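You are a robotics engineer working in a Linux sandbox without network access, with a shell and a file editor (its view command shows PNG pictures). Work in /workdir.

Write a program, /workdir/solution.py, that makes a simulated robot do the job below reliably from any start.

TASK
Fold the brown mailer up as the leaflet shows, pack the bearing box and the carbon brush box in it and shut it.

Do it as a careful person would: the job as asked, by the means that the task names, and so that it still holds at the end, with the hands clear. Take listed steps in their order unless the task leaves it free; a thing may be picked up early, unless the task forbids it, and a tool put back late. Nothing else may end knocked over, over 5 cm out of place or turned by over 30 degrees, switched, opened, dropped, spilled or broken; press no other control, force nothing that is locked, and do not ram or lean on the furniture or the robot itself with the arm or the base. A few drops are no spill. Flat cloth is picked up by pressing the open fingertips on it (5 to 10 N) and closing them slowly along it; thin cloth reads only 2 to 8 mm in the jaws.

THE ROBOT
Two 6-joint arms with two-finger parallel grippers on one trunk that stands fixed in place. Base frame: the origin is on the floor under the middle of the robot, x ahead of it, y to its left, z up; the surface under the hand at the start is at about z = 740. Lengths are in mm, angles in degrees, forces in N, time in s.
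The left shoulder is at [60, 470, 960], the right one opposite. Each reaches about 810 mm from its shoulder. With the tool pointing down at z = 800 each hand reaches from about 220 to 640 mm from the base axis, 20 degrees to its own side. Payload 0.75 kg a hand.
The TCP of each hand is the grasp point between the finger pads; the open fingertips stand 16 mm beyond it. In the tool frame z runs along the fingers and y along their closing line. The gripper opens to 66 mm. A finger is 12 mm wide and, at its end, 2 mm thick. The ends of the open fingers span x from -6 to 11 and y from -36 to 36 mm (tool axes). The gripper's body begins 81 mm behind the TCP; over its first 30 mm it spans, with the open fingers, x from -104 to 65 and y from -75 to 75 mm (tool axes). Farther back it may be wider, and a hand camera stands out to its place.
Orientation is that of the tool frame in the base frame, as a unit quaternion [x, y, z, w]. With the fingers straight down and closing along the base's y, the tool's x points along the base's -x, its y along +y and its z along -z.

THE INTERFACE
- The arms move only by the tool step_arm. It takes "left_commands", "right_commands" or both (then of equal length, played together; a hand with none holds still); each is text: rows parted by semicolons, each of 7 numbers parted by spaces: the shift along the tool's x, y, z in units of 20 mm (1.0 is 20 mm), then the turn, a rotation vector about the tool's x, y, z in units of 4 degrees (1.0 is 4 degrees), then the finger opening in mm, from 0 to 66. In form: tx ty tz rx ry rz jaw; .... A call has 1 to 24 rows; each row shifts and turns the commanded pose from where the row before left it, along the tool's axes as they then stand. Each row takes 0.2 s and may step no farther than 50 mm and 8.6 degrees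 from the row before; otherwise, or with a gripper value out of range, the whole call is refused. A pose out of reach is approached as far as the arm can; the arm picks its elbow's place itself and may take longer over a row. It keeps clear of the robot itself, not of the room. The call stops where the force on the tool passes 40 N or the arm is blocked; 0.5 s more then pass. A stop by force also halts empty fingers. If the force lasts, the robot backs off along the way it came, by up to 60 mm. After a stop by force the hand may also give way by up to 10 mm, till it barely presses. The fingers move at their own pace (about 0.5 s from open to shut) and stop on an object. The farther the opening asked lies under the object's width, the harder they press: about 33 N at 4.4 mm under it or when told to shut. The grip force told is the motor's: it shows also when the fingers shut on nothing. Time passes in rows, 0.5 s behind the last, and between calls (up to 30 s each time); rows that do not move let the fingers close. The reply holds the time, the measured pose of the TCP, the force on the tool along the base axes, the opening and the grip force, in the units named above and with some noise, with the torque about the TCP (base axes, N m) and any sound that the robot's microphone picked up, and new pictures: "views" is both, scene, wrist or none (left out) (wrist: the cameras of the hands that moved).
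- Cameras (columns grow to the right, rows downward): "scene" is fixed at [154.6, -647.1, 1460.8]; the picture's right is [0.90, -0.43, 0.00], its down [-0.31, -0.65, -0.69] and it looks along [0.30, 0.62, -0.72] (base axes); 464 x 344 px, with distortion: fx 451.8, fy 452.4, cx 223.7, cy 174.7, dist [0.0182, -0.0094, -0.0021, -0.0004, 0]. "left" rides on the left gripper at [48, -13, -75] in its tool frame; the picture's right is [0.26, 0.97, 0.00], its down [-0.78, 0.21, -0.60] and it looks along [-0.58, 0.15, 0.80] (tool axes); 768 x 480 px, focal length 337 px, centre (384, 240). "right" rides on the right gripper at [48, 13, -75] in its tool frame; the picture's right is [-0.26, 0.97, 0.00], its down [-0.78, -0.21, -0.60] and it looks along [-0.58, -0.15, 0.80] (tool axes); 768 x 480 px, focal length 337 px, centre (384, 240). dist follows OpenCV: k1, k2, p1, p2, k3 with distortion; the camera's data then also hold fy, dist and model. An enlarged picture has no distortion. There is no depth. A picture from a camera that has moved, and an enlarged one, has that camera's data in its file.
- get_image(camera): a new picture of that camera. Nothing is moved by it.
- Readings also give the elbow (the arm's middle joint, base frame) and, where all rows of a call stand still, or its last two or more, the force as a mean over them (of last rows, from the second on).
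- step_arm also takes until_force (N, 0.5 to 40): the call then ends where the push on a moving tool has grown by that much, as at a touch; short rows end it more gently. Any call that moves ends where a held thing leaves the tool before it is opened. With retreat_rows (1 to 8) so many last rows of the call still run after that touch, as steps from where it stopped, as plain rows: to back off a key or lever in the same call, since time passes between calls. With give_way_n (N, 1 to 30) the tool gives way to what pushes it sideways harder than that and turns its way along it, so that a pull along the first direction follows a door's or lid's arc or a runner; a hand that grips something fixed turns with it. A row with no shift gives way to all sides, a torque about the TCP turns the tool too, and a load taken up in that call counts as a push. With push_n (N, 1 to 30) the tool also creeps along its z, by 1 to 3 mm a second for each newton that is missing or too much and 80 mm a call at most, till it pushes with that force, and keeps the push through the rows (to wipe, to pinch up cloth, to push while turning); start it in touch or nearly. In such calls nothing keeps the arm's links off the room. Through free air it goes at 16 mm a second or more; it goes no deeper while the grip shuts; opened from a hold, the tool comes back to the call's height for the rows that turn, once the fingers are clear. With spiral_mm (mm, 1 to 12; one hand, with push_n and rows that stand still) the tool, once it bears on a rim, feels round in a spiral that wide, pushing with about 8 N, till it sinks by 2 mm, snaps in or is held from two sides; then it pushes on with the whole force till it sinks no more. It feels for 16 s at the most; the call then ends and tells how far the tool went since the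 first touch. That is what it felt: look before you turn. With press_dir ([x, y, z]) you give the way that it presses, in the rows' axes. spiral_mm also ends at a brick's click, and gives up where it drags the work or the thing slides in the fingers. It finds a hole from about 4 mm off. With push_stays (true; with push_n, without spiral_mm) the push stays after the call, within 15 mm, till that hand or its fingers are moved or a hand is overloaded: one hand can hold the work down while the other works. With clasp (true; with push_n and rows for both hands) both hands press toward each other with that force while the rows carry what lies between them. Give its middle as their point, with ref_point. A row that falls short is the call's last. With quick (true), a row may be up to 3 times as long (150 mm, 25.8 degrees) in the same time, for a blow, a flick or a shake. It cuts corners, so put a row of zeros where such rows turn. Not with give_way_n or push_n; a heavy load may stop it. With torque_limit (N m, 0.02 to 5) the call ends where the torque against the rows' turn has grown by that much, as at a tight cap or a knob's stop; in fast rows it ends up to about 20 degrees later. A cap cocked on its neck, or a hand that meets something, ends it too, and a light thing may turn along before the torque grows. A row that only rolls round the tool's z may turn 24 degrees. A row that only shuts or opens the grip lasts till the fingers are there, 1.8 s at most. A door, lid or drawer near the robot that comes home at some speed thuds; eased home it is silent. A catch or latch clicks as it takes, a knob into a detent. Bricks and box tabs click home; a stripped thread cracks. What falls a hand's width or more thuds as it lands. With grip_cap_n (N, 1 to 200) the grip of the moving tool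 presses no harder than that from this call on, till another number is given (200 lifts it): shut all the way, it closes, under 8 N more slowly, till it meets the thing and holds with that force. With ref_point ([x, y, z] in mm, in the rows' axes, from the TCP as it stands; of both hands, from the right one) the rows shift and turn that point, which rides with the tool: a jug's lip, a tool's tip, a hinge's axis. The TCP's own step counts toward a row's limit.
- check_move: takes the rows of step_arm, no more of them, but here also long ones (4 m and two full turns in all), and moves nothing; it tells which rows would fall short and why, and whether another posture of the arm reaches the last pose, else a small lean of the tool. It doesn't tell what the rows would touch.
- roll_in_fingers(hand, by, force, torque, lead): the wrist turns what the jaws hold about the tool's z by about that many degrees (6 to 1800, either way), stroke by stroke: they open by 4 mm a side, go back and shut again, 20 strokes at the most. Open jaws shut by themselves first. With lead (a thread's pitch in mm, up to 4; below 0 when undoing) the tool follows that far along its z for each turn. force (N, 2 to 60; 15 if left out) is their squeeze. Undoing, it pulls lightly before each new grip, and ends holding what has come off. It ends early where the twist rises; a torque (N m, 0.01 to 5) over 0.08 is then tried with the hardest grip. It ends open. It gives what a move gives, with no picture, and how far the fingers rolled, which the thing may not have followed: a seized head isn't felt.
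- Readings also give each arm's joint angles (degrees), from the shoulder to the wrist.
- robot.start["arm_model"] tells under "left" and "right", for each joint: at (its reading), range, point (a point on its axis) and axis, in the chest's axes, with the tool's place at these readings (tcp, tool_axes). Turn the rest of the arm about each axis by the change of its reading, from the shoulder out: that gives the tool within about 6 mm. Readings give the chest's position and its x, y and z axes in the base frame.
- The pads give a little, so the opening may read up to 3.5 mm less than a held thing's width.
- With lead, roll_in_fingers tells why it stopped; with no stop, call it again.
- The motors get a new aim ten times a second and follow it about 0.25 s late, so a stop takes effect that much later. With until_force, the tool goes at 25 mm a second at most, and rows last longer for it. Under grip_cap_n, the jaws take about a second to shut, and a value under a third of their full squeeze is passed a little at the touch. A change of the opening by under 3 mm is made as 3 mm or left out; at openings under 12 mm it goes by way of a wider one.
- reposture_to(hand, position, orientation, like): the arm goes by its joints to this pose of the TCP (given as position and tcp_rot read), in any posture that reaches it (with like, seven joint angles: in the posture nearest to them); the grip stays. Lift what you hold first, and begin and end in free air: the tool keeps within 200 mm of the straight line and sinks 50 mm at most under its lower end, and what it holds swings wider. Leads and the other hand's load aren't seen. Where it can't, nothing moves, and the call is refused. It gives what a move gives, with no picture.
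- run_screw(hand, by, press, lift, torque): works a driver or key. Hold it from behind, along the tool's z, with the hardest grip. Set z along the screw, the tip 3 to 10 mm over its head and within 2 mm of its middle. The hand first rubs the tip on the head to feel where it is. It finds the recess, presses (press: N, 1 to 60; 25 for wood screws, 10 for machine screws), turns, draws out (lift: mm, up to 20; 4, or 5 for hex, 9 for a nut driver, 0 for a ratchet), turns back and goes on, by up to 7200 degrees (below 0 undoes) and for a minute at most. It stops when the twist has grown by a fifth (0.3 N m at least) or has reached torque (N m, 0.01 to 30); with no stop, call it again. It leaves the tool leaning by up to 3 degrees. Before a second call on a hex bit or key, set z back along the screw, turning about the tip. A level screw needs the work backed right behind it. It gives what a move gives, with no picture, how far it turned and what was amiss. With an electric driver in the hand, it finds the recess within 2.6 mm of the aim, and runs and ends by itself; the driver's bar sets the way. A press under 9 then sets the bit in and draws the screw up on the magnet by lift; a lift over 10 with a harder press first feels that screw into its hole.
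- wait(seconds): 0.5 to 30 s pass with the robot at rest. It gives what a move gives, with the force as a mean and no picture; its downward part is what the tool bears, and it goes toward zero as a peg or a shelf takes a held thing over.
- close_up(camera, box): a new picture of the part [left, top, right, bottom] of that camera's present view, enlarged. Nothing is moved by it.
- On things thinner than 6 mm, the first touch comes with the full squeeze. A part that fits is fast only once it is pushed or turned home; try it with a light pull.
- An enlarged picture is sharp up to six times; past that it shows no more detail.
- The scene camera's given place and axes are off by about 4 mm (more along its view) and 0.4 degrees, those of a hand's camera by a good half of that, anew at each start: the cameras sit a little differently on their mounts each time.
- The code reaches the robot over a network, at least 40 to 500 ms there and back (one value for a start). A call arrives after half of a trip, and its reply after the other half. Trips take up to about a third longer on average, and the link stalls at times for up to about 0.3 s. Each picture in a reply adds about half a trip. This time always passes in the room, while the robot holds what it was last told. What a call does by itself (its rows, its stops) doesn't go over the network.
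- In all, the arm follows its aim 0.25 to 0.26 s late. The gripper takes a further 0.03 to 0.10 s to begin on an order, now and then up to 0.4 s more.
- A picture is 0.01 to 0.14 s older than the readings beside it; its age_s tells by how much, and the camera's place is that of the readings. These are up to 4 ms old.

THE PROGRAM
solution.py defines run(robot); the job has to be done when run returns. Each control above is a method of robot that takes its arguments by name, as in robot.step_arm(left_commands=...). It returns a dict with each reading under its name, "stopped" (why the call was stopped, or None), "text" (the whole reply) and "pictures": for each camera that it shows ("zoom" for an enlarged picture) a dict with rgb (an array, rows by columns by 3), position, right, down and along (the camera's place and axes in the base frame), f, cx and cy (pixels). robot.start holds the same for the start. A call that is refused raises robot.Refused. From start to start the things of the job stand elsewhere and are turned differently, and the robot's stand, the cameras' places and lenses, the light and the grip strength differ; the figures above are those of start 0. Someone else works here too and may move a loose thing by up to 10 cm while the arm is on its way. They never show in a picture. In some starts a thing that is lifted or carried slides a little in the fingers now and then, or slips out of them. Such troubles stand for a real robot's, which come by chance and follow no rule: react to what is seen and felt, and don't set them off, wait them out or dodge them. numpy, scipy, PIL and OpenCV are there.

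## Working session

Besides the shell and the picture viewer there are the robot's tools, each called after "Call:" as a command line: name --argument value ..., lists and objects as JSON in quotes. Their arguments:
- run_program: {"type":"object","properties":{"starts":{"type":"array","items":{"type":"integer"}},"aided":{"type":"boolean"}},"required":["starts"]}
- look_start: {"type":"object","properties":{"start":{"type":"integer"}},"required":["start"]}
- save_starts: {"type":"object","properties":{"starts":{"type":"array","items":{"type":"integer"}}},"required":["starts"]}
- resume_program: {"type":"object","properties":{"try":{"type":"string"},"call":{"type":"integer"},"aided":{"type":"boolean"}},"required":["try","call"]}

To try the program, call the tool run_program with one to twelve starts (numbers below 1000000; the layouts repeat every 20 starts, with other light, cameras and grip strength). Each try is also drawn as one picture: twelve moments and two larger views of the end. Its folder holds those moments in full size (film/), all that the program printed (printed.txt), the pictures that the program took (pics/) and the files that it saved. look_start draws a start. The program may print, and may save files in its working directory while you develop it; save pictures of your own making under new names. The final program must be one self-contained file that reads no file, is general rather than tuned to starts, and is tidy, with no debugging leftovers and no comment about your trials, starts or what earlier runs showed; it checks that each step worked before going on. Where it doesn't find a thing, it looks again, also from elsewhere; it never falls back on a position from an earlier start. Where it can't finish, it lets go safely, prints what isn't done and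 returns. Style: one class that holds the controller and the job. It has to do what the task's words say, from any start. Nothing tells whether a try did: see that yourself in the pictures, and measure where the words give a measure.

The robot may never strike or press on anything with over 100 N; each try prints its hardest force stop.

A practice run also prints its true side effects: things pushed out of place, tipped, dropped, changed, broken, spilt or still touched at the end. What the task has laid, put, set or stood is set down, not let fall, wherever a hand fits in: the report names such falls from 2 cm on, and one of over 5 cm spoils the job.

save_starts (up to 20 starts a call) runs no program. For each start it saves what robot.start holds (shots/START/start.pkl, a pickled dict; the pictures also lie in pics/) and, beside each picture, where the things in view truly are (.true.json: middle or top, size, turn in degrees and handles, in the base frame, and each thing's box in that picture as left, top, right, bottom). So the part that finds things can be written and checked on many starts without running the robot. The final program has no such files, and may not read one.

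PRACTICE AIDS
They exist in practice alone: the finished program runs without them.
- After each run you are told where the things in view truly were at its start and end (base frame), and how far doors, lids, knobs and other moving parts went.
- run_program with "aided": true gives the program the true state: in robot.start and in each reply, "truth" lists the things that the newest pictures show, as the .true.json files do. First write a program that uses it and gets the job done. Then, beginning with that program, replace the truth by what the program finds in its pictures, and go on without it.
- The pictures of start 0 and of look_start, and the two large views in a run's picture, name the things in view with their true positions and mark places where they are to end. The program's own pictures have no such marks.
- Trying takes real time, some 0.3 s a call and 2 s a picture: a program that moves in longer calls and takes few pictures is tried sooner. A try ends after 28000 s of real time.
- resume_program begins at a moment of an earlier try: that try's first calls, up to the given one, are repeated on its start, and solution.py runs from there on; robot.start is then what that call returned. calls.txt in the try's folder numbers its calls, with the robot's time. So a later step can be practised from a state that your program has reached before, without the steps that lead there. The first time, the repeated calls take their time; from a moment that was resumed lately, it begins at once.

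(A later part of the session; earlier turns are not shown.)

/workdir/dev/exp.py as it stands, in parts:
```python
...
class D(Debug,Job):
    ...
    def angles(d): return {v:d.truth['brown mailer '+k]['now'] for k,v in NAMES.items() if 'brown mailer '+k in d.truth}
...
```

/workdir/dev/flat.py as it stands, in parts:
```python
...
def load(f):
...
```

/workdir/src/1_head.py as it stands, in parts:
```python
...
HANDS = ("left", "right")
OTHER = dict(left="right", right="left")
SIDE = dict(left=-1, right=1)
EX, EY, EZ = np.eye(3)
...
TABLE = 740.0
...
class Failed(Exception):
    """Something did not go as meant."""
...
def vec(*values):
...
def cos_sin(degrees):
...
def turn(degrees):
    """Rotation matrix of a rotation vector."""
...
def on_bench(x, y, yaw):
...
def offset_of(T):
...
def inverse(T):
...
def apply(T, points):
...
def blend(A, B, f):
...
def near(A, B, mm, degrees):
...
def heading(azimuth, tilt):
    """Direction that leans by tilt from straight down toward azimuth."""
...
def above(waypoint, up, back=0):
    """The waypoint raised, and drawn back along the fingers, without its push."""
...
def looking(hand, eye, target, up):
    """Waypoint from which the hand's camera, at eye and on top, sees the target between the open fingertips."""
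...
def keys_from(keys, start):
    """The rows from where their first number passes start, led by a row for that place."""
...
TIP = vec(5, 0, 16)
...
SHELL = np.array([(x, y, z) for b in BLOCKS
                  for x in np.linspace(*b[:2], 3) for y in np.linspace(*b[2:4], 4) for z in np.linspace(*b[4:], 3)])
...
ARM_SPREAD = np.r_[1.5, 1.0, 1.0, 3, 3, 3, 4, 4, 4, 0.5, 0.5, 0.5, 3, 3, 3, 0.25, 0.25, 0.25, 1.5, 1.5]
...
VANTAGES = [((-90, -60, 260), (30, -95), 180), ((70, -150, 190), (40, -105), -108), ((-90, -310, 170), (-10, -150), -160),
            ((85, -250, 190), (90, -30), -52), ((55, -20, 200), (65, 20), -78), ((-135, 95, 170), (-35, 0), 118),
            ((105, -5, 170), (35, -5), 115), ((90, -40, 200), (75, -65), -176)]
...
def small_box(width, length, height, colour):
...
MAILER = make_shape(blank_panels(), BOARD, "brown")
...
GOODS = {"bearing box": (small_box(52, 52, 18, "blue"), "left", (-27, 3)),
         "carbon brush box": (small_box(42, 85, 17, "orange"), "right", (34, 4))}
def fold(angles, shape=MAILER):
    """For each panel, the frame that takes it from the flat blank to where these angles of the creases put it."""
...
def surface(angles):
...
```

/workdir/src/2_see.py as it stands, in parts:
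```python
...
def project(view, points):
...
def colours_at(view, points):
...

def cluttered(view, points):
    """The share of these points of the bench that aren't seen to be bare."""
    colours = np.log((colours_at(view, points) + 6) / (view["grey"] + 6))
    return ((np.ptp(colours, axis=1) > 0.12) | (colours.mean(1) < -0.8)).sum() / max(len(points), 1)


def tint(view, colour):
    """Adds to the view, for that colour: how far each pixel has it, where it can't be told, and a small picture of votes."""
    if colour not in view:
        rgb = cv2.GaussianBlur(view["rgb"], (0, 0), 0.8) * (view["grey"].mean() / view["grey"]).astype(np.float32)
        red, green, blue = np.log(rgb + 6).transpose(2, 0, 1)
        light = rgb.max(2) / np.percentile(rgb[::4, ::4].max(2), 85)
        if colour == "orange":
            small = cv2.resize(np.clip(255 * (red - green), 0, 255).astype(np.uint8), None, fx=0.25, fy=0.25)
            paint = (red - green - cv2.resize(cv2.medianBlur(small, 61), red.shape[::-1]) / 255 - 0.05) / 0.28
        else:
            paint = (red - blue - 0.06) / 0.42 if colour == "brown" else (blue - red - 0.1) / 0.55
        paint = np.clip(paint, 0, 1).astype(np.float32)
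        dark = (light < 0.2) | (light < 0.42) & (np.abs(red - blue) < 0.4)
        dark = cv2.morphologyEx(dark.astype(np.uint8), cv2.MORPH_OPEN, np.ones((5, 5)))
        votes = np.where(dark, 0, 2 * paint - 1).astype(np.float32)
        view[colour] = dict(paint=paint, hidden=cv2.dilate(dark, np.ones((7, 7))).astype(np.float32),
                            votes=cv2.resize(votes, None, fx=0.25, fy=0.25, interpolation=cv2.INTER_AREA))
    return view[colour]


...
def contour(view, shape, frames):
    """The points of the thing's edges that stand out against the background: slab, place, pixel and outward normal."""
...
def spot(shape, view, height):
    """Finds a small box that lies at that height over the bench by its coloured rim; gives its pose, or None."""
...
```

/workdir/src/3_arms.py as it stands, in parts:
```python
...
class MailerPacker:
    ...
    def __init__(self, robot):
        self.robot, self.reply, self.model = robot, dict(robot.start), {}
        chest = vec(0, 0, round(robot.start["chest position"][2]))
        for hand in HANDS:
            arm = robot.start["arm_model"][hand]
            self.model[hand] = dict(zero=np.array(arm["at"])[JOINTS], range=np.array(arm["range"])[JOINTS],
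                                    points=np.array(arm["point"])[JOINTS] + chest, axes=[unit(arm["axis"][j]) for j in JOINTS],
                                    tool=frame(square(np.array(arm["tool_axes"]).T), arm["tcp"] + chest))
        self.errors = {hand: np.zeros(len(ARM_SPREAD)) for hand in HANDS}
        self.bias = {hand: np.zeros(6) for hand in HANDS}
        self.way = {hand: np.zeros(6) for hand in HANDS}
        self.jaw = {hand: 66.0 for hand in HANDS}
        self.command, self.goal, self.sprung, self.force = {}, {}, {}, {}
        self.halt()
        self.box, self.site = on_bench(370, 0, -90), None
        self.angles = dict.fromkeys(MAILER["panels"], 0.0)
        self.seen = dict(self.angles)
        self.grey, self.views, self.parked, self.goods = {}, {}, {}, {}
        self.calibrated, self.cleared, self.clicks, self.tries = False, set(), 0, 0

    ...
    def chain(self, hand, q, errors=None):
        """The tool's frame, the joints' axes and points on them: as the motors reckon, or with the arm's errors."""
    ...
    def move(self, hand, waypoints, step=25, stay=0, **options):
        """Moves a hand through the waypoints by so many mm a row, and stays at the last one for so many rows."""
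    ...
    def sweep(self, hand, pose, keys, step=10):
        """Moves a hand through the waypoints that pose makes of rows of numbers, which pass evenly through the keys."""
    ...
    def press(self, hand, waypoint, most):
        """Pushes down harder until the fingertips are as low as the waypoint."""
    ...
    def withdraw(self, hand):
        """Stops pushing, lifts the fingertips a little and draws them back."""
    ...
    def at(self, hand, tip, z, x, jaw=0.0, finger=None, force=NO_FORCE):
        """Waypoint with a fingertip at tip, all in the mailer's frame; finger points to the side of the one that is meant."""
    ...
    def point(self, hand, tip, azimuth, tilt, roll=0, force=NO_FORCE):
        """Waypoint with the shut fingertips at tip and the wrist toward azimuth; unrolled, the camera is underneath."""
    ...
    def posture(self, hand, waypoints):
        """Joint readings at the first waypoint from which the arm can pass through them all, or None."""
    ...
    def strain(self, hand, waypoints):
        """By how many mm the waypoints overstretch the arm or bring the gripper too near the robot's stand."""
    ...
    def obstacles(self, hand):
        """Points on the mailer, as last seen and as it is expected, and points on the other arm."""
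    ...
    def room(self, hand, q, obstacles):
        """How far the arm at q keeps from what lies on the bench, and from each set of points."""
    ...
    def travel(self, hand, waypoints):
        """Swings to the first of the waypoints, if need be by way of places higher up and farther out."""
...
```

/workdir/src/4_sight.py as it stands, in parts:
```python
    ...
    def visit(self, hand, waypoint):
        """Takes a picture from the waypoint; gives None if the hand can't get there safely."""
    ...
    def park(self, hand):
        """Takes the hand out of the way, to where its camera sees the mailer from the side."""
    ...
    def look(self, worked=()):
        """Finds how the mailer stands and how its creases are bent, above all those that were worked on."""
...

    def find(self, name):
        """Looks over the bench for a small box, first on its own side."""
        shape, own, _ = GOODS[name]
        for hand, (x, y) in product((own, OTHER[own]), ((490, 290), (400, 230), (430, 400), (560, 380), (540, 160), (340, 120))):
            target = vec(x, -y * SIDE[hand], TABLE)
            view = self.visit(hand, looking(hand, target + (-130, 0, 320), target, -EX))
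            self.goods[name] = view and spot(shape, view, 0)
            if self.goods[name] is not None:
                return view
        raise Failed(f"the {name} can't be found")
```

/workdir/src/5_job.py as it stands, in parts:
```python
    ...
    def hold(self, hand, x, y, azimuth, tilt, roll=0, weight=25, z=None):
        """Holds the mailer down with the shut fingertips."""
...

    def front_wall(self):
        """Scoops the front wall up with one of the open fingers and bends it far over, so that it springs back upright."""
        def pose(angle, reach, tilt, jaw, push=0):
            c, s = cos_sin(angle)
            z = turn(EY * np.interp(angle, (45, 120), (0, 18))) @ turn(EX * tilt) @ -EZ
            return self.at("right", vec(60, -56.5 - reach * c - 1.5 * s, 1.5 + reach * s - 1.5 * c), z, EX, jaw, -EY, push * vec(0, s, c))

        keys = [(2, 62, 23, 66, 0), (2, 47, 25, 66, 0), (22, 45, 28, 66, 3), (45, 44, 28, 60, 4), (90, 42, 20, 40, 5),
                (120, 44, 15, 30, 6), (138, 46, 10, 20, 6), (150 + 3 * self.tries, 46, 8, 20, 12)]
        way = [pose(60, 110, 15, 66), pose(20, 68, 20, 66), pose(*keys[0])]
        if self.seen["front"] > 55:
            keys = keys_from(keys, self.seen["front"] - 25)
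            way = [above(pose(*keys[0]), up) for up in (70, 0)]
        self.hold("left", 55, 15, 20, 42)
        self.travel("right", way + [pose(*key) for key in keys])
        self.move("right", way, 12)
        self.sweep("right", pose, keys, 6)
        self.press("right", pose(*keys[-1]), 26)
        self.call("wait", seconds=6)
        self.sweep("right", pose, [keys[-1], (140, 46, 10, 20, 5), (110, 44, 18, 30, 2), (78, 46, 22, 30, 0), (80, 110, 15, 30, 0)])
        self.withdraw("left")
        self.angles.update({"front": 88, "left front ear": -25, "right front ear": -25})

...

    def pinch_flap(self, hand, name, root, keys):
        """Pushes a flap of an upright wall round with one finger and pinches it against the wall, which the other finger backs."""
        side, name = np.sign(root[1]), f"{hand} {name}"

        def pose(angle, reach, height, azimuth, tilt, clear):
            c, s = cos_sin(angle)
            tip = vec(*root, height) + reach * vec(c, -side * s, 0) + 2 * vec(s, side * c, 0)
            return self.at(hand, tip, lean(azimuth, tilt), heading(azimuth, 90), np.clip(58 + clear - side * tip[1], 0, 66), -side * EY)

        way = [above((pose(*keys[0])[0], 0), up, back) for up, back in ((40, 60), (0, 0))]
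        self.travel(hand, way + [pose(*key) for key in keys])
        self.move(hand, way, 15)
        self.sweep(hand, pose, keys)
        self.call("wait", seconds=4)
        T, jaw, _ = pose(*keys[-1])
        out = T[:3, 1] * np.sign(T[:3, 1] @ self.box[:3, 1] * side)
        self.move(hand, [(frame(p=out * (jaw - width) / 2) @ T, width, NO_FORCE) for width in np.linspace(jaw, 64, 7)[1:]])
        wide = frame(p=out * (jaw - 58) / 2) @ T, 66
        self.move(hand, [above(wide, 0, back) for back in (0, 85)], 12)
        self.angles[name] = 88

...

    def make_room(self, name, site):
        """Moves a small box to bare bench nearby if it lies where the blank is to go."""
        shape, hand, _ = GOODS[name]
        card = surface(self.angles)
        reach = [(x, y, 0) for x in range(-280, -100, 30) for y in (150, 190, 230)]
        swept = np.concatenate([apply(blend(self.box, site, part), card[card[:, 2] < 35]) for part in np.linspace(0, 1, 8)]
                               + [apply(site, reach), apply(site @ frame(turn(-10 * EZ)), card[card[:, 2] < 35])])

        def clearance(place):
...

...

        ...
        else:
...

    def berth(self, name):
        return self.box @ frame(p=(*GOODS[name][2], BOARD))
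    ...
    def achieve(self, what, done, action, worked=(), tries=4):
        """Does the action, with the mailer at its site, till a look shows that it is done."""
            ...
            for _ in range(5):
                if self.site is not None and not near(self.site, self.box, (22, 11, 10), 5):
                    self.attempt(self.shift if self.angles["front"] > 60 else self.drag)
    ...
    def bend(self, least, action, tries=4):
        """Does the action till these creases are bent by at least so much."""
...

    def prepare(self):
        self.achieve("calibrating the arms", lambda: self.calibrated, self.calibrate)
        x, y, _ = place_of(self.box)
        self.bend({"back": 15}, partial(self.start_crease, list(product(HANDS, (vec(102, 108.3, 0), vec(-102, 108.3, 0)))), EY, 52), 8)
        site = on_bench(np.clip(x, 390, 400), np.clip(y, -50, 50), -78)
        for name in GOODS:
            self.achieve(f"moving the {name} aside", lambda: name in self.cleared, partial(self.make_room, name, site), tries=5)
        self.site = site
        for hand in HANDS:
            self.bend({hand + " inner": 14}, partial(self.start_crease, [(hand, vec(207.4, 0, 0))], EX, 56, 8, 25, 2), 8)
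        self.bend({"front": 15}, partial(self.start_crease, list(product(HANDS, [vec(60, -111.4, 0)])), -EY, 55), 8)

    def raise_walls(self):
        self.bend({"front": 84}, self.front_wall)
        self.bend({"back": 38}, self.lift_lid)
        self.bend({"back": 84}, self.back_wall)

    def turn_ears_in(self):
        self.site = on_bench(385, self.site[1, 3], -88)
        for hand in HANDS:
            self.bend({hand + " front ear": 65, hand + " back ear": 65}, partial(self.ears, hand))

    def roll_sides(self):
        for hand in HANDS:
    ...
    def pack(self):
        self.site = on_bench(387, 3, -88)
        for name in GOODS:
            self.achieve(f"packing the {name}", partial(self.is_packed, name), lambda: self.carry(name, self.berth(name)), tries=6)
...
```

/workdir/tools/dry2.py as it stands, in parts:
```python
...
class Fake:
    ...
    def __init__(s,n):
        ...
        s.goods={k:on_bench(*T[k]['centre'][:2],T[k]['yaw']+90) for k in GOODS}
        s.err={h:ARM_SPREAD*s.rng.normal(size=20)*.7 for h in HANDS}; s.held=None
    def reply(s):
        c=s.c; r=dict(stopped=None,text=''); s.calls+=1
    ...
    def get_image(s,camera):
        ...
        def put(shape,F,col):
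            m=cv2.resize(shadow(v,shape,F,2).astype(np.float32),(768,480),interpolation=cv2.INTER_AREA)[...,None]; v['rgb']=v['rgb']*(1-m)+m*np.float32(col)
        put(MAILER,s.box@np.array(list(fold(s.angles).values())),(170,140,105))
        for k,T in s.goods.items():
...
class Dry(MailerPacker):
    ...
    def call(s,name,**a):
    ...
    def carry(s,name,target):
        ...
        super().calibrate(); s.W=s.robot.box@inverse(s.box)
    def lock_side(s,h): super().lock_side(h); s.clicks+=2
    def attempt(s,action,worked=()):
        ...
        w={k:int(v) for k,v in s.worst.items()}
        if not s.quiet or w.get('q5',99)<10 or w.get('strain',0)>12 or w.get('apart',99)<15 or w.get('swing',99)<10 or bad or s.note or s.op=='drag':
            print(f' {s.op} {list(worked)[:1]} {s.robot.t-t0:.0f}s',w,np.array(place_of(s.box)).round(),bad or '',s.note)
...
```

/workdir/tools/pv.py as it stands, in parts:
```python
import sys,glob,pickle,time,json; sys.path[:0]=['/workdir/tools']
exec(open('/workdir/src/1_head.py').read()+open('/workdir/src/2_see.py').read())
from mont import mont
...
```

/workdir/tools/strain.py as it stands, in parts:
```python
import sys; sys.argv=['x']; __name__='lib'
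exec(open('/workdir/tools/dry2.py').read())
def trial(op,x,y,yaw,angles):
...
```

View /workdir/view/m.png

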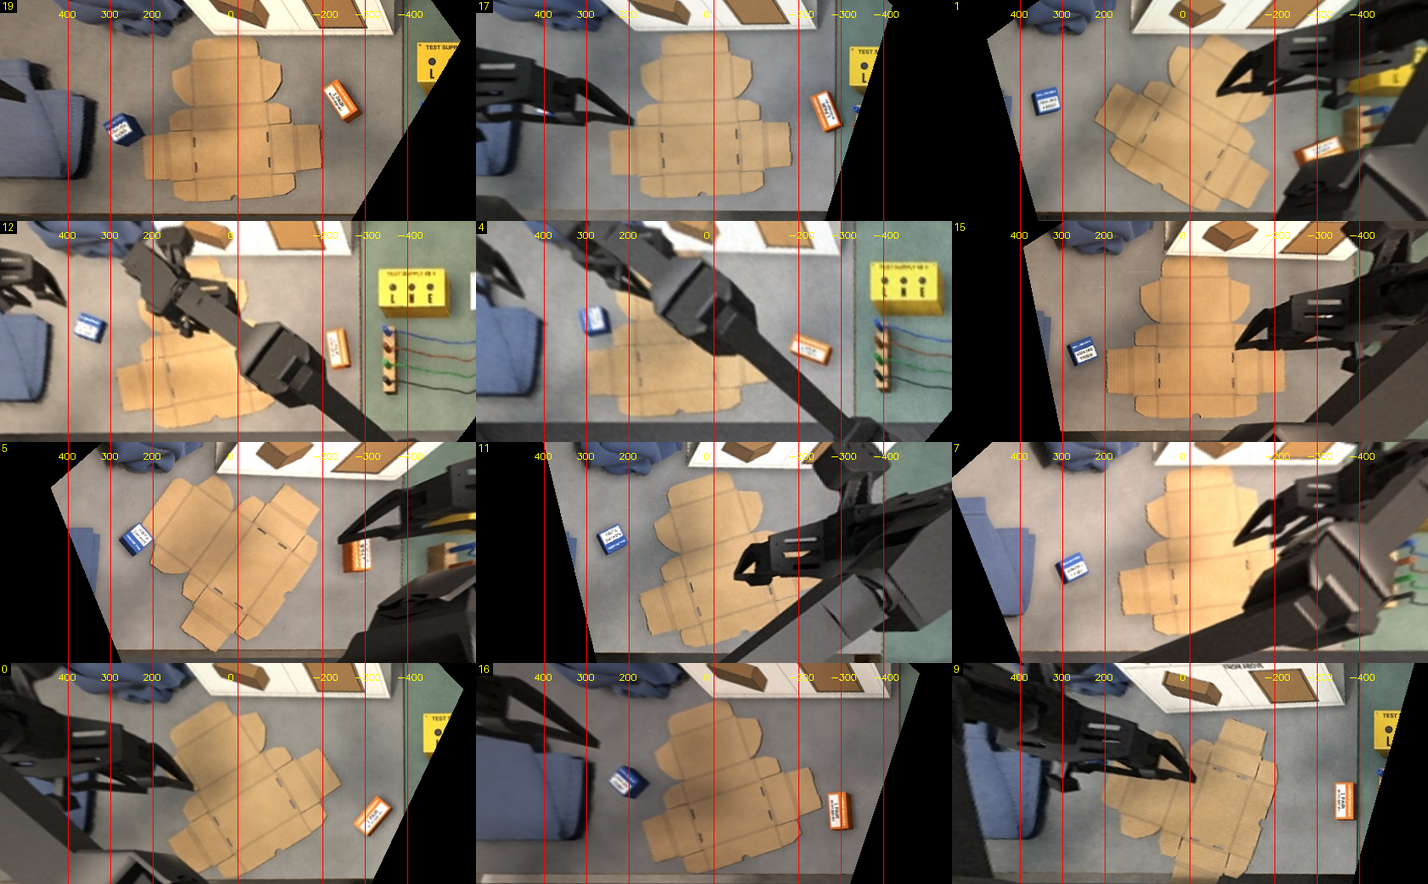

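```bash
cd /workdir; python3 - <<'E'
def sub(p,*pairs):
    s=open(p).read()
    for a,b in pairs:
        assert s.count(a)==1,(a,s.count(a))
        s=s.replace(a,b)
    open(p,'w').write(s)
open('/workdir/tools/ed.py','w').write('''def sub(p,*pairs):
    p='/workdir/src/'+p; s=open(p).read()
    for a,b in pairs:
        assert s.count(a)==1,(a,s.count(a))
        s=s.replace(a,b)
    open(p,'w').write(s)
def block(p,start,end,new):
    """replaces from start up to (not including) end"""
    p='/workdir/src/'+p; s=open(p).read(); assert s.count(start)==1,(start,s.count(start)); i=s.index(start); j=s.index(end,i+1) if end else len(s)
    open(p,'w').write(s[:i]+new+s[j:])
''')
exec(open('/workdir/tools/ed.py').read())
block('2_see.py','def cluttered(','def tint(','''def cluttered(views, points):
    """The share of these points of the bench that none of the views shows to be bare."""
    colours = np.array([np.log((colours_at(view, points) + 6) / (view["grey"] + 6)) for view in views])
    return ((np.ptp(colours, axis=2) > 0.12) | (colours.mean(2) < -0.8)).all(0).sum() / max(len(points), 1)


''')
block('4_sight.py','    def find(self, name):',None,'''    def look_down(self, hand, x, y):
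        """Takes a picture of the bench so far ahead and to the hand's side, if it can."""
        target = vec(x, -y * SIDE[hand], TABLE)
        return self.visit(hand, looking(hand, target + (-130, 0, 320), target, -EX))

    def find(self, name):
        """Looks over the bench for a small box, first on its own side."""
        shape, own, _ = GOODS[name]
        for hand, place in product((own, OTHER[own]), ((490, 290), (400, 230), (430, 400), (560, 380), (540, 160), (340, 120))):
            view = self.look_down(hand, *place)
            self.goods[name] = view and spot(shape, view, 0)
            if self.goods[name] is not None:
                return
        raise Failed(f"the {name} can't be found")

''')
block('5_job.py','    def front_wall(self):','    def pinch_flap(','''    def front_wall(self, hand):
        """Scoops the front wall up with one of the open fingers and bends it far over, so that it springs back upright."""
        def pose(angle, reach, tilt, jaw, push=0):
            c, s = cos_sin(angle)
            z = turn(EY * np.interp(angle, (45, 120), (0, 18))) @ turn(EX * tilt) @ -EZ
            return self.at(hand, vec(60, -56.5 - reach * c - 1.5 * s, 1.5 + reach * s - 1.5 * c), z, EX, jaw, -EY, push * vec(0, s, c))

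        keys = [(2, 62, 23, 66, 0), (2, 47, 25, 66, 0), (22, 45, 28, 66, 3), (45, 44, 28, 60, 4), (90, 42, 20, 40, 5),
                (120, 44, 15, 30, 6), (138, 46, 10, 20, 6), (150 + 3 * self.tries, 46, 8, 20, 12)]
        way = [pose(60, 110, 15, 66), pose(20, 68, 20, 66), pose(*keys[0])]
        if self.seen["front"] > 55:
            keys = keys_from(keys, self.seen["front"] - 25)
            way = [above(pose(*keys[0]), up) for up in (70, 0)]
        self.hold(OTHER[hand], 55, 15, 20, 42)
        self.travel(hand, way + [pose(*key) for key in keys])
        self.move(hand, way, 12)
        self.sweep(hand, pose, keys, 6)
        self.press(hand, pose(*keys[-1]), 26)
        self.call("wait", seconds=6)
        self.sweep(hand, pose, [keys[-1], (140, 46, 10, 20, 5), (110, 44, 18, 30, 2), (78, 46, 22, 30, 0), (80, 110, 15, 30, 0)])
        self.withdraw(OTHER[hand])
        self.angles.update({"front": 88, "left front ear": -25, "right front ear": -25})

    def behind_lid(self, hand, angle, reach, x, azimuth, tilt, forward=0, down=0):
        """Waypoint of the fingertips on the outside of the back wall and the lid, when these stand at that angle."""
        c, s = cos_sin(angle)
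        return self.point(hand, vec(x, 56.5 + reach * c + 3.5 * s, 1.5 + reach * s - 3.5 * c), azimuth, tilt, force=vec(0, -forward, -down))

    def lift_lid(self, hand):
        """Reaches under the lid from the side and sets it upright, while the other hand holds the floor."""
        pose = partial(self.behind_lid, hand)
        keys = [(6, 115, 165, 10, 50), (6, 115, 119, 10, 50), (20, 115, 116, 18, 62), (35, 110, 100, 28, 76), (55, 105, 70, 30, 80),
                (75, 80, 45, 30, 76), (88, 60, 40, 30, 70), (60, 70, 50, 30, 74), (37, 90, 72, 28, 76), (36, 110, 170, 26, 72)]
        way = [pose(40, 150, 190, 10, 50), pose(*keys[0])]
        self.hold(OTHER[hand], 30, -5, -12, 30, roll=180)
        self.travel(hand, way + [pose(*key) for key in keys])
        self.move(hand, way, 15)
        self.sweep(hand, pose, keys)
        self.withdraw(OTHER[hand])
        self.angles["back"] = 45

    def back_wall(self, hand):
        """Bends the back wall far over the floor, while the other hand holds a side flap."""
        pose = partial(self.behind_lid, hand)
        keys = keys_from([(33, 108, 78, 27, 75, 0, 0), (55, 110, 66, 30, 80, 0, 1), (75, 88, 56, 30, 76, 2, 2), (100, 70, 46, 30, 62, 3, 3),
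                          (122, 60, 34, 22, 48, 3, 4), (137, 52, 26, 10, 38, 3, 6), (151 + 3 * self.tries, 47, 24, 0, 30, 1, 12)],
                         np.clip(self.seen["back"] - 12, 33, 70))
        way = [pose(*keys[0][:2], x, *keys[0][3:5]) for x in (170, keys[0][2])]
        self.hold(OTHER[hand], 115, -12, -8, 49, weight=32)
        self.travel(hand, way + [pose(*key) for key in keys])
        self.move(hand, way, 15)
        self.sweep(hand, pose, keys)
        self.press(hand, pose(*keys[-1]), 18)
        self.call("wait", seconds=6)
        self.sweep(hand, pose, [keys[-1], (140, 50, 35, 10, 35, 0, 4), (110, 55, 45, 25, 52, 0, 0), (70, 60, 60, 30, 66, 0, 0)])
        self.move(hand, [pose(65, 65, 200, 25, 55)])
        self.withdraw(OTHER[hand])
        self.angles.update({"back": 86, "left back ear": -15, "right back ear": -15})

''')
block('5_job.py','    def make_room(self','    def berth(','''    def choose_sites(self):
        """Chooses the hand that lifts the lid, where the bench is barer, and where the mailer stands for each part of the job."""
        self.bench = [*self.views.values(), *filter(None, [self.look_down(hand, *place) for hand in HANDS for place in ((540, 330), (430, 220))])]
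        zone = np.array(list(product(range(450, 600, 10), range(200, 380, 10), [TABLE])))
        self.lead = min(HANDS, key=lambda hand: cluttered(self.bench, zone * (1, -SIDE[hand], 1)))
        s = -SIDE[self.lead]
        self.sites = dict(creases=on_bench(365, 10 * s, -90), walls=on_bench(388, 30 * s, 12 * s - 90), box=on_bench(385, 5 * s - 5, -88))

    def make_room(self, name):
        """Moves a small box to bare bench nearby if it lies where the blank or a hand is to go."""
        shape, hand, _ = GOODS[name]
        card, stops = surface(self.angles), [self.box, *self.sites.values()]
        reach = list(product(np.arange(120, 290, 20) * SIDE[self.lead], range(115, 240, 20), [0]))
        swept = np.concatenate([apply(blend(a, b, part), card[card[:, 2] < 35]) for a, b in zip(stops, stops[1:]) for part in np.linspace(0, 1, 6)]
                               + [apply(self.sites["walls"], reach)])

        def clearance(place, points=swept, margin=0):
            return (np.abs(apply(inverse(place), points)[:, :2]) - shape["size"][:2] / 2).max(1) - margin

        def merit(place):
            foot = apply(place, np.array(list(product(np.linspace(-0.7, 0.7, 7), np.linspace(-0.7, 0.7, 7), [0]))) * shape["size"])
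            return (min(clearance(place).min(), 32) - 80 * cluttered(self.bench, foot[clearance(self.goods[name], foot) > 12])
                    - 0.03 * np.linalg.norm(place[:3, 3] - self.goods[name][:3, 3]))

        self.find(name)
        if clearance(self.goods[name]).min() > 16:
            return self.cleared.add(name)
        places = [on_bench(x, -y * SIDE[hand], -90) for x in range(290, 551, 10) for y in range(160, 401, 10) if np.hypot(x - 100, y - 470) < 530]
        self.carry(name, max(places, key=merit))

''')
sub('5_job.py',("def clearance(place, points=swept, margin=0):","def clearance(place, points=swept):"),(".max(1) - margin",".max(1)"),
("not near(self.site, self.box, (22, 11, 10), 5)","not near(self.site, self.box, (16, 9, 9), 4)"))
block('5_job.py','    def prepare(self):','    def roll_sides(','''    def prepare(self):
        self.achieve("calibrating the arms", lambda: self.calibrated, self.calibrate)
        self.bend({"back": 15}, partial(self.start_crease, list(product(HANDS, (vec(102, 108.3, 0), vec(-102, 108.3, 0)))), EY, 52), 8)
        self.achieve("looking over the bench", lambda: self.sites, self.choose_sites)
        for name in GOODS:
            self.achieve(f"moving the {name} aside", lambda: name in self.cleared, partial(self.make_room, name), tries=5)
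        self.site = self.sites["creases"]
        for hand in HANDS:
            self.bend({hand + " inner": 14}, partial(self.start_crease, [(hand, vec(207.4, 0, 0))], EX, 56, 8, 25, 2), 8)

    def raise_walls(self):
        self.site = self.sites["walls"]
        self.bend({"front": 15}, partial(self.start_crease, list(product(HANDS, (vec(60, -111.4, 0), vec(-60, -111.4, 0)))), -EY, 55), 8)
        self.bend({"front": 84}, partial(self.front_wall, OTHER[self.lead]))
        self.bend({"back": 38}, partial(self.lift_lid, self.lead))
        self.bend({"back": 84}, partial(self.back_wall, self.lead))

    def turn_ears_in(self):
        self.site = self.sites["box"]
        for hand in HANDS:
            self.bend({hand + " front ear": 65, hand + " back ear": 65}, partial(self.ears, hand))

''')
sub('5_job.py',("        self.site = on_bench(387, 3, -88)\n",""))
sub('3_arms.py',("self.box, self.site = on_bench(370, 0, -90), None","self.box, self.site, self.sites, self.lead, self.bench = on_bench(370, 0, -90), None, {}, None, []"))
E
export OMP_NUM_THREADS=1 OPENBLAS_NUM_THREADS=1
python3 - <<'E'
s=open('/workdir/tools/dry2.py').read()
s=s.replace("        put(MAILER,s.box","        put(small_box(270,300,10,''),on_bench(430,s.shorts+150,0)[None],(70,90,130)); put(small_box(500,300,.1,''),on_bench(450,s.shorts-730-150,0)[None],(90,125,100))\n        put(MAILER,s.box")
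s=s.replace("s.held=None\n    def reply","s.held=None; s.shorts=[340,430,240,240,440,330,285,365,440,330,240,380,440,285,245,335,350,440,450,340][n]\n    def reply")
s=s.replace("    def lock_side(s,h)","    def look(s,worked=()):\n        ears={n:a for n,a in s.angles.items() if 'ear' in n}; super().look(worked); s.angles.update(ears); s.seen.update(ears)\n    def choose_sites(s): super().choose_sites(); s.note=s.lead\n    def lock_side(s,h)")
s=s.replace("w.get('apart',99)<15","w.get('apart',99)<(2 if s.op=='side_wall' else 14)")
open('/workdir/tools/dry2.py','w').write(s)
E
python3 tools/dry2.py 2
```

```text
layout 2 [ 340. -144. -105.]
Trouble: the left camera saw too little of the mailer
 calibrate [] 32s {'swing': 99, 'q5': 24, 'strain': -18, 'apart': 156} [ 336. -148. -105.]  
Trouble: the left camera saw too little of the mailer
 calibrate [] 28s {'swing': 99, 'q5': 24, 'strain': -18, 'apart': 225} [ 336. -148. -105.]  
Trouble: the left camera saw too little of the mailer
 calibrate [] 23s {'apart': 225, 'swing': 99, 'q5': 24, 'strain': -18} [ 335. -148. -105.]  
Trouble: the left camera saw too little of the mailer
 calibrate [] 23s {'apart': 225, 'swing': 99, 'q5': 24, 'strain': -18} [ 335. -148. -105.]  
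Stopped, as calibrating the arms didn't work. Not done: starting the creases, raising the front and back walls, turning the ears in, rolling the side walls over, packing the two boxes, shutting the lid.
 sim 107s calls 54 pics 28 cpu 4
```

```bash
cd /workdir; export OMP_NUM_THREADS=1 OPENBLAS_NUM_THREADS=1; python3 tools/dry2.py 17 | cut -c1-150; cp /tmp/poses.pkl /tmp/poses17.pkl;  python3 tools/dry2.py 15 | cut -c1-150; cp /tmp/poses.pkl /tmp/poses15.pkl
```

```text
layout 17 [345.  23. -87.]
 calibrate [] 78s {'swing': 65, 'q5': 29, 'strain': 18, 'apart': 135} [349.  23. -87.]  
 start_crease ['back'] 43s {'swing': 99, 'q5': 38, 'strain': -26, 'apart': 206} [349.  23. -87.]  
 choose_sites [] 30s {'swing': 99, 'q5': 53, 'strain': -82, 'apart': 316} [349.  23. -87.]  left
 make_room [] 38s {'swing': 99, 'q5': 23, 'strain': -60, 'apart': 438} [349.  23. -87.]   bear->[420. 390. -90.]
 make_room [] 12s {'swing': 99, 'q5': 64, 'strain': -82, 'apart': 438} [349.  23. -87.]  
 make_room [] 12s {'swing': 99, 'q5': 53, 'strain': -82, 'apart': 450} [349.  23. -87.]  
 drag [] 25s {'swing': 84, 'q5': 28, 'strain': -71, 'apart': 237} [365.  10. -90.]  
 start_crease ['left inner'] 42s {'swing': 99, 'q5': 41, 'strain': -5, 'apart': 203} [365.  10. -90.]  
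 start_crease ['right inner'] 43s {'swing': 99, 'q5': 38, 'strain': 11, 'apart': 216} [365.  10. -90.]  
 drag [] 25s {'swing': 81, 'q5': 25, 'strain': -82, 'apart': 249} [388.  30. -78.]  
 start_crease ['front'] 43s {'swing': 99, 'q5': 50, 'strain': -9, 'apart': 231} [388.  30. -78.]  
 front_wall ['front'] 58s {'swing': 57, 'q5': 27, 'strain': 0, 'apart': 15} [388.  30. -78.]  
 lift_lid ['back'] 51s {'swing': 34, 'q5': 32, 'strain': -18, 'apart': 78} [388.  30. -78.]  
 back_wall ['back'] 58s {'swing': 34, 'q5': 30, 'strain': -11, 'apart': 85} [388.  30. -78.]  
 shift [] 30s {'swing': 31, 'q5': 51, 'strain': -47, 'apart': 127} [385.   0. -88.]  
 ears ['left front ear'] 77s {'swing': 17, 'q5': 29, 'strain': -16, 'apart': 35} [385.   0. -88.]  
 ears ['right front ear'] 77s {'swing': 18, 'q5': 27, 'strain': -26, 'apart': 35} [385.   0. -88.]  
 side_wall ['left outer'] 73s {'swing': 30, 'q5': 30, 'strain': -42, 'apart': 2} [385.   0. -88.] {'left top': 9} 
 lock_side [] 18s {'swing': 34, 'q5': 60, 'strain': -49, 'apart': 239} [385.   0. -88.] {'left top': 9} 
 side_wall ['right outer'] 73s {'swing': 32, 'q5': 33, 'strain': -44, 'apart': 2} [385.   0. -88.] {'left top': 9, 'right top': 10} 
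 lock_side [] 18s {'swing': 35, 'q5': 56, 'strain': -47, 'apart': 242} [384.  -0. -88.] {'left top': 10, 'right top': 10} 
 <lambda> [] 37s {'swing': 33, 'q5': 47, 'strain': -14, 'apart': 180} [385.  -0. -88.] {'left top': 9, 'right top': 10, 'right inner': -4}  bear->[387
 <lambda> [] 37s {'swing': 49, 'q5': 50, 'strain': -21, 'apart': 189} [385.  -0. -88.] {'left top': 9, 'right top': 10, 'right inner': -4}  carb->[390
 tuck ['tuck'] 64s {'swing': 30, 'q5': 50, 'strain': -11, 'apart': 42} [385.  -0. -88.] {'left top': 10, 'right top': 10, 'right inner': -4} 
 wing ['right wing'] 56s {'swing': 21, 'q5': 50, 'strain': -11, 'apart': 29} [385.  -0. -88.] {'left top': 10, 'right top': 10, 'right inner': -4} 
 wing ['left wing'] 56s {'swing': 21, 'q5': 43, 'strain': -13, 'apart': 29} [385.  -0. -88.] {'left top': 10, 'right top': 10, 'right inner': -4} 
 shut ['lid'] 66s {'swing': 24, 'q5': 28, 'strain': 0, 'apart': 22} [385.  -0. -88.] {'left top': 10, 'right top': 10, 'right inner': -4} 
The mailer is folded, packed and shut.
 sim 1239s calls 614 pics 103 cpu 16
layout 15 [341. -11. -90.]
 calibrate [] 78s {'swing': 65, 'q5': 24, 'strain': 18, 'apart': 130} [343. -12. -90.]  
 start_crease ['back'] 43s {'swing': 99, 'q5': 31, 'strain': -17, 'apart': 206} [343. -12. -90.]  
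 choose_sites [] 30s {'swing': 99, 'q5': 54, 'strain': -82, 'apart': 316} [343. -12. -90.]  right
 make_room [] 12s {'swing': 99, 'q5': 54, 'strain': -82, 'apart': 450} [343. -12. -90.]  
 make_room [] 38s {'swing': 93, 'q5': 14, 'strain': -18, 'apart': 360} [343. -12. -90.]   carb->[ 360. -300.  -90.]
 make_room [] 12s {'swing': 99, 'q5': 55, 'strain': -82, 'apart': 448} [343. -12. -90.]  
 drag [] 25s {'swing': 77, 'q5': 24, 'strain': -73, 'apart': 248} [365. -10. -90.]  
 start_crease ['left inner'] 42s {'swing': 99, 'q5': 37, 'strain': 11, 'apart': 219} [365. -10. -90.]  
 start_crease ['right inner'] 43s {'swing': 99, 'q5': 33, 'strain': -5, 'apart': 215} [365. -10. -90.]  
 drag [] 25s {'swing': 68, 'q5': 27, 'strain': -45, 'apart': 235} [ 388.  -30. -102.]  
 start_crease ['front'] 43s {'swing': 99, 'q5': 42, 'strain': -9, 'apart': 212} [ 388.  -30. -102.]  
 front_wall ['front'] 58s {'swing': 56, 'q5': 25, 'strain': 0, 'apart': 15} [ 388.  -30. -102.]  
 lift_lid ['back'] 51s {'swing': 33, 'q5': 31, 'strain': -19, 'apart': 78} [ 388.  -30. -102.]  
 back_wall ['back'] 58s {'swing': 34, 'q5': 22, 'strain': -12, 'apart': 85} [ 388.  -30. -102.]  
 shift [] 25s {'swing': 33, 'q5': 42, 'strain': -49, 'apart': 139} [385. -10. -88.]  
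 ears ['left front ear'] 80s {'swing': 16, 'q5': 23, 'strain': -16, 'apart': 35} [385. -10. -88.]  
 ears ['right front ear'] 84s {'swing': 18, 'q5': 22, 'strain': -26, 'apart': 35} [385. -10. -88.]  
 side_wall ['left outer'] 76s {'swing': 20, 'q5': 26, 'strain': -39, 'apart': 2} [385. -10. -88.] {'left top': 7} 
 lock_side [] 25s {'swing': 23, 'q5': 55, 'strain': -41, 'apart': 239} [385. -10. -88.] {'left top': 7} 
 side_wall ['right outer'] 80s {'swing': 32, 'q5': 28, 'strain': -52, 'apart': 2} [385. -10. -88.] {'left top': 7, 'right top': 10, 'right inner': -4}
 lock_side [] 18s {'swing': 35, 'q5': 55, 'strain': -54, 'apart': 241} [385. -10. -88.] {'left top': 7, 'right top': 10, 'right inner': -4} 
 <lambda> [] 40s {'swing': 31, 'q5': 52, 'strain': -5, 'apart': 180} [385. -10. -88.] {'left top': 7, 'right top': 10, 'right inner': -5}  bear->[387.
 <lambda> [] 33s {'swing': 35, 'q5': 14, 'strain': -18, 'apart': 189} [385. -10. -88.] {'left top': 7, 'right top': 10, 'right inner': -5}  carb->[390
 tuck ['tuck'] 67s {'swing': 40, 'q5': 47, 'strain': -11, 'apart': 42} [385. -10. -88.] {'left top': 7, 'right top': 10, 'right inner': -5} 
 wing ['right wing'] 56s {'swing': 21, 'q5': 47, 'strain': -11, 'apart': 29} [385. -10. -88.] {'left top': 7, 'right top': 10, 'right inner': -5} 
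 wing ['left wing'] 59s {'swing': 33, 'q5': 39, 'strain': -13, 'apart': 29} [385. -10. -88.] {'left top': 7, 'right top': 10, 'right inner': -5} 
 shut ['lid'] 66s {'swing': 24, 'q5': 24, 'strain': -6, 'apart': 22} [385. -10. -88.] {'left top': 7, 'right top': 10, 'right inner': -5} 
The mailer is folded, packed and shut.
 sim 1270s calls 622 pics 103 cpu 17
```

```bash
cd /workdir; export OMP_NUM_THREADS=1 OPENBLAS_NUM_THREADS=1; cat > tools/vant.py <<'E'
import sys; sys.argv=['x']; __name__='lib'
exec(open('/workdir/tools/dry2.py').read())
r=Fake(17); c=r.c=Dry(r); c.spent=0; c.op=''; r.err={h:np.zeros(20) for h in HANDS}; r.goods={}; r.shorts=2000
P=pickle.load(open('/tmp/poses17.pkl','rb'))+pickle.load(open('/tmp/poses15.pkl','rb')); h='right'
ops={}
for o,_,q in P: ops.setdefault(o,[]).append(q)
E20=np.eye(20)
def jt(q):
    f=lambda e:apply(c.chain(h,q,e)[0],TIP); b=f(np.zeros(20)); return np.stack([(f(.01*e)-b)/.01 for e in E20],1)
M=np.zeros((20,20)); MO={}
for o,qs in ops.items():
    if o in('calibrate','choose_sites'): continue
    qs=qs[::max(1,len(qs)//25)]; MO[o]=sum(J.T@J for J in map(jt,qs))/len(qs)
M=sum(MO.values())/len(MO)
BOXES=[(342,-140,-95),(355,-75,0),(345,0,-86),(350,74,-85),(348,139,-93)]
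def info(b,w):
    c.box=r.box=on_bench(*b); q=c.posture(h,[w])
    if q is None or abs(q[4])<14 or c.strain(h,[w])>25: return None
    m=c.room(h,q,c.obstacles(h))
    if m[0]<25 or m[2]<30 or apply(w[0],SHELL)[:,0].max()>590: return None
    eye=c.eye(h,q,np.zeros(20)); v=dict(f=337,cx=384,cy=240,eye=eye,rgb=np.zeros((480,768,3),np.float32)); hid=np.zeros((480,768),np.float32)
    for sx in(-1,1): cv2.fillPoly(hid,[np.int32([(384+sx*95,170),(384+sx*125,170),(384+sx*384,420),(384+sx*384,480),(384+sx*190,480)])],1)
    v['brown']=dict(hidden=hid); F=c.box@np.array(list(fold({}).values())); sl,pts,uv,n=contour(v,MAILER,F)
    if len(pts)<110: return None
    slope=np.stack([((project(v,pts+e)-uv)*n).sum(1) for e in np.eye(3)],1)
    J=np.c_[slope@eye[:3,:3],np.radians(np.cross(pts-eye[:3,3],slope)@eye[:3,:3])]
    W=np.linalg.inv(np.linalg.inv(J.T@J+1e-3*np.eye(6))/4+np.diag([.25]*3+[.06]*3)**2)
    K=np.stack([offset_of(inverse(c.eye(h,q,.01*e))@eye)/.01 for e in E20],1)
    return K.T@W@K
def way(b,cand):
    eye,dx,dy,up=cand; y=np.clip(b[1],-100,100)
    return looking(h,vec(*eye)+(0,y/3,TABLE),vec(b[0]+dx,y+dy,TABLE),heading(up,90))
base=[]
for b in BOXES:
    c.box=on_bench(*b); c.park('left'); y=np.clip(b[1],-70,70); base.append(np.diag(ARM_SPREAD**-2.)+info(b,looking(h,vec(330,y-300,1075),vec(385,y,790),EZ)))
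    base[-1]=(base[-1],c.goal['left'].copy())
def infos(cand):
    out=[]
    for b,(I0,ql) in zip(BOXES,base):
        c.goal['left']=ql; I=info(b,way(b,cand)); out.append(np.zeros((20,20)) if I is None else I)
    return np.array(out)
rng=np.random.default_rng(0); C=[];t=time.time()
while time.time()-t<240:
    cand=((int(rng.integers(22,50))*10,int(rng.integers(-30,8))*10,int(rng.integers(13,30))*10),int(rng.integers(-1,4))*30,int(rng.integers(-3,1))*30,int(rng.integers(-11,13))*15)
    b=BOXES[2]; c.goal['left']=base[2][1]
    if info(b,way(b,cand)) is None: continue
    I=infos(cand)
    if (np.abs(I).max((1,2))>0).sum()>=4: C.append((cand,I))
print(len(C)); B=np.array([b[0] for b in base]); A=np.array([x[1] for x in C])
cost=lambda I:np.einsum('ij,...ji->...',M,np.linalg.inv(I)).mean(-1)
for N in(6,8,10):
    S=[]
    for k in range(N): S.append(int(cost(B+A[S].sum(0)+A).argmin()))
    for _ in range(3):
        for k in range(N):
            rest=S[:k]+S[k+1:]; v=cost(B+A[rest].sum(0)+A); v[rest]=1e9; S[k]=int(v.argmin())
    cov=np.linalg.inv(B+A[S].sum(0)); print(N,np.sqrt(np.einsum('ij,kji->k',M,cov)).round(2).tolist(),{o:round(float(np.sqrt(np.einsum('ij,kji->k',m,cov).mean())),2) for o,m in MO.items()})
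    for k in S: b=BOXES[2]; print('  ',C[k][0],c.posture(h,[way(b,C[k][0])]).round(),(np.abs(A[k]).max((1,2))>0).astype(int))
b=BOXES[2]; c.goal['left']=base[2][1]; I=B[2].copy()
for eye,tg,up in VANTAGES:
    m=vec(b[0],b[1],TABLE); J=info(b,looking(h,m+eye,m+(*tg,0),heading(up,90))); I+=0 if J is None else J; print(J is not None,end=' ')
print('old',np.sqrt(np.trace(M@np.linalg.inv(I))))
E
python3 tools/vant.py
```

```text
3303
6 [0.41, 0.44, 0.4, 0.44, 0.45] {'start_crease': 0.37, 'make_room': 0.55, 'drag': 0.38, 'front_wall': 0.4, 'lift_lid': 0.5, 'back_wall': 0.45, 'shift': 0.38, 'ears': 0.4, 'side_wall': 0.38, 'lock_side': 0.4, '<lambda>': 0.47, 'tuck': 0.41, 'wing': 0.42, 'shut': 0.42}
   ((280, 70, 290), 90, -30, 30) [  80.   43.   60.  -54.   81. -127.] [1 1 1 1 1]
   ((260, -100, 160), 90, -90, 135) [ 60.  17. 129.  53. -20.  49.] [1 1 1 1 1]
   ((490, -110, 180), -30, -30, 105) [ 27.  47.  73.  58.  79. 103.] [1 1 1 1 1]
   ((490, -300, 210), -30, -30, -45) [  19.   26.   87.   31.   76. -134.] [1 1 1 1 1]
   ((260, -50, 190), 90, -90, -60) [ 75.  53.  61. -46.  98. -17.] [1 1 1 1 1]
   ((260, -110, 150), -30, 0, -120) [ 56.  27. 100.  18.  41. -17.] [1 1 1 1 1]
8 [0.35, 0.37, 0.35, 0.37, 0.38] {'start_crease': 0.32, 'make_room': 0.46, 'drag': 0.33, 'front_wall': 0.34, 'lift_lid': 0.41, 'back_wall': 0.38, 'shift': 0.33, 'ears': 0.34, 'side_wall': 0.33, 'lock_side': 0.35, '<lambda>': 0.39, 'tuck': 0.35, 'wing': 0.35, 'shut': 0.36}
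   ((280, 70, 290), 90, -30, 30) [  80.   43.   60.  -54.   81. -127.] [1 1 1 1 1]
   ((340, -40, 170), 90, -30, -165) [53. 43. 67.  0. 65. 37.] [1 1 1 1 1]
   ((400, 10, 160), -30, 0, 30) [  57.   48.   60.    4.   71. -154.] [1 1 1 1 1]
   ((450, -260, 150), -30, 0, -75) [ 23.  43.  75.  39.  89. -88.] [1 1 1 1 1]
   ((260, -50, 190), 90, -90, -60) [ 75.  53.  61. -46.  98. -17.] [1 1 1 1 1]
   ((270, -210, 170), 90, -90, -30) [ 72.  19. 128. -84.  49.  14.] [1 1 1 1 1]
   ((230, -270, 170), -30, 0, 165) [ 20.  21. 143.  94.  67. -60.] [1 1 1 1 1]
   ((450, -300, 290), -30, -90, 135) [ 7. 31. 90. 57. 98. 37.] [1 1 1 1 1]
10 [0.31, 0.34, 0.31, 0.33, 0.35] {'start_crease': 0.29, 'make_room': 0.42, 'drag': 0.29, 'front_wall': 0.31, 'lift_lid': 0.37, 'back_wall': 0.34, 'shift': 0.3, 'ears': 0.31, 'side_wall': 0.29, 'lock_side': 0.31, '<lambda>': 0.36, 'tuck': 0.32, 'wing': 0.32, 'shut': 0.32}
   ((260, -100, 160), 90, -90, 135) [ 60.  17. 129.  53. -20.  49.] [1 1 1 1 1]
   ((340, -40, 170), 90, -30, -165) [53. 43. 67.  0. 65. 37.] [1 1 1 1 1]
   ((420, -210, 170), -30, -90, 60) [ 25.  22. 119.  72.  46. 105.] [1 1 1 1 1]
   ((450, -260, 150), -30, 0, -75) [ 23.  43.  75.  39.  89. -88.] [1 1 1 1 1]
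   ((260, -50, 190), 90, -90, -60) [ 75.  53.  61. -46.  98. -17.] [1 1 1 1 1]
   ((380, -130, 190), -30, 0, -165) [34. 49. 68. 49. 90. -3.] [1 1 1 1 1]
   ((220, -280, 190), 90, -90, -75) [ 72.  -2. 144. -75.  41.  31.] [1 1 1 1 1]
   ((450, -300, 290), -30, -90, 135) [ 7. 31. 90. 57. 98. 37.] [1 1 1 1 1]
   ((280, 70, 290), 90, -30, 30) [  80.   43.   60.  -54.   81. -127.] [1 1 1 1 1]
   ((400, 10, 160), -30, 0, 30) [  57.   48.   60.    4.   71. -154.] [1 1 1 1 1]
True False True True False True False False old 0.9354596801543595
```

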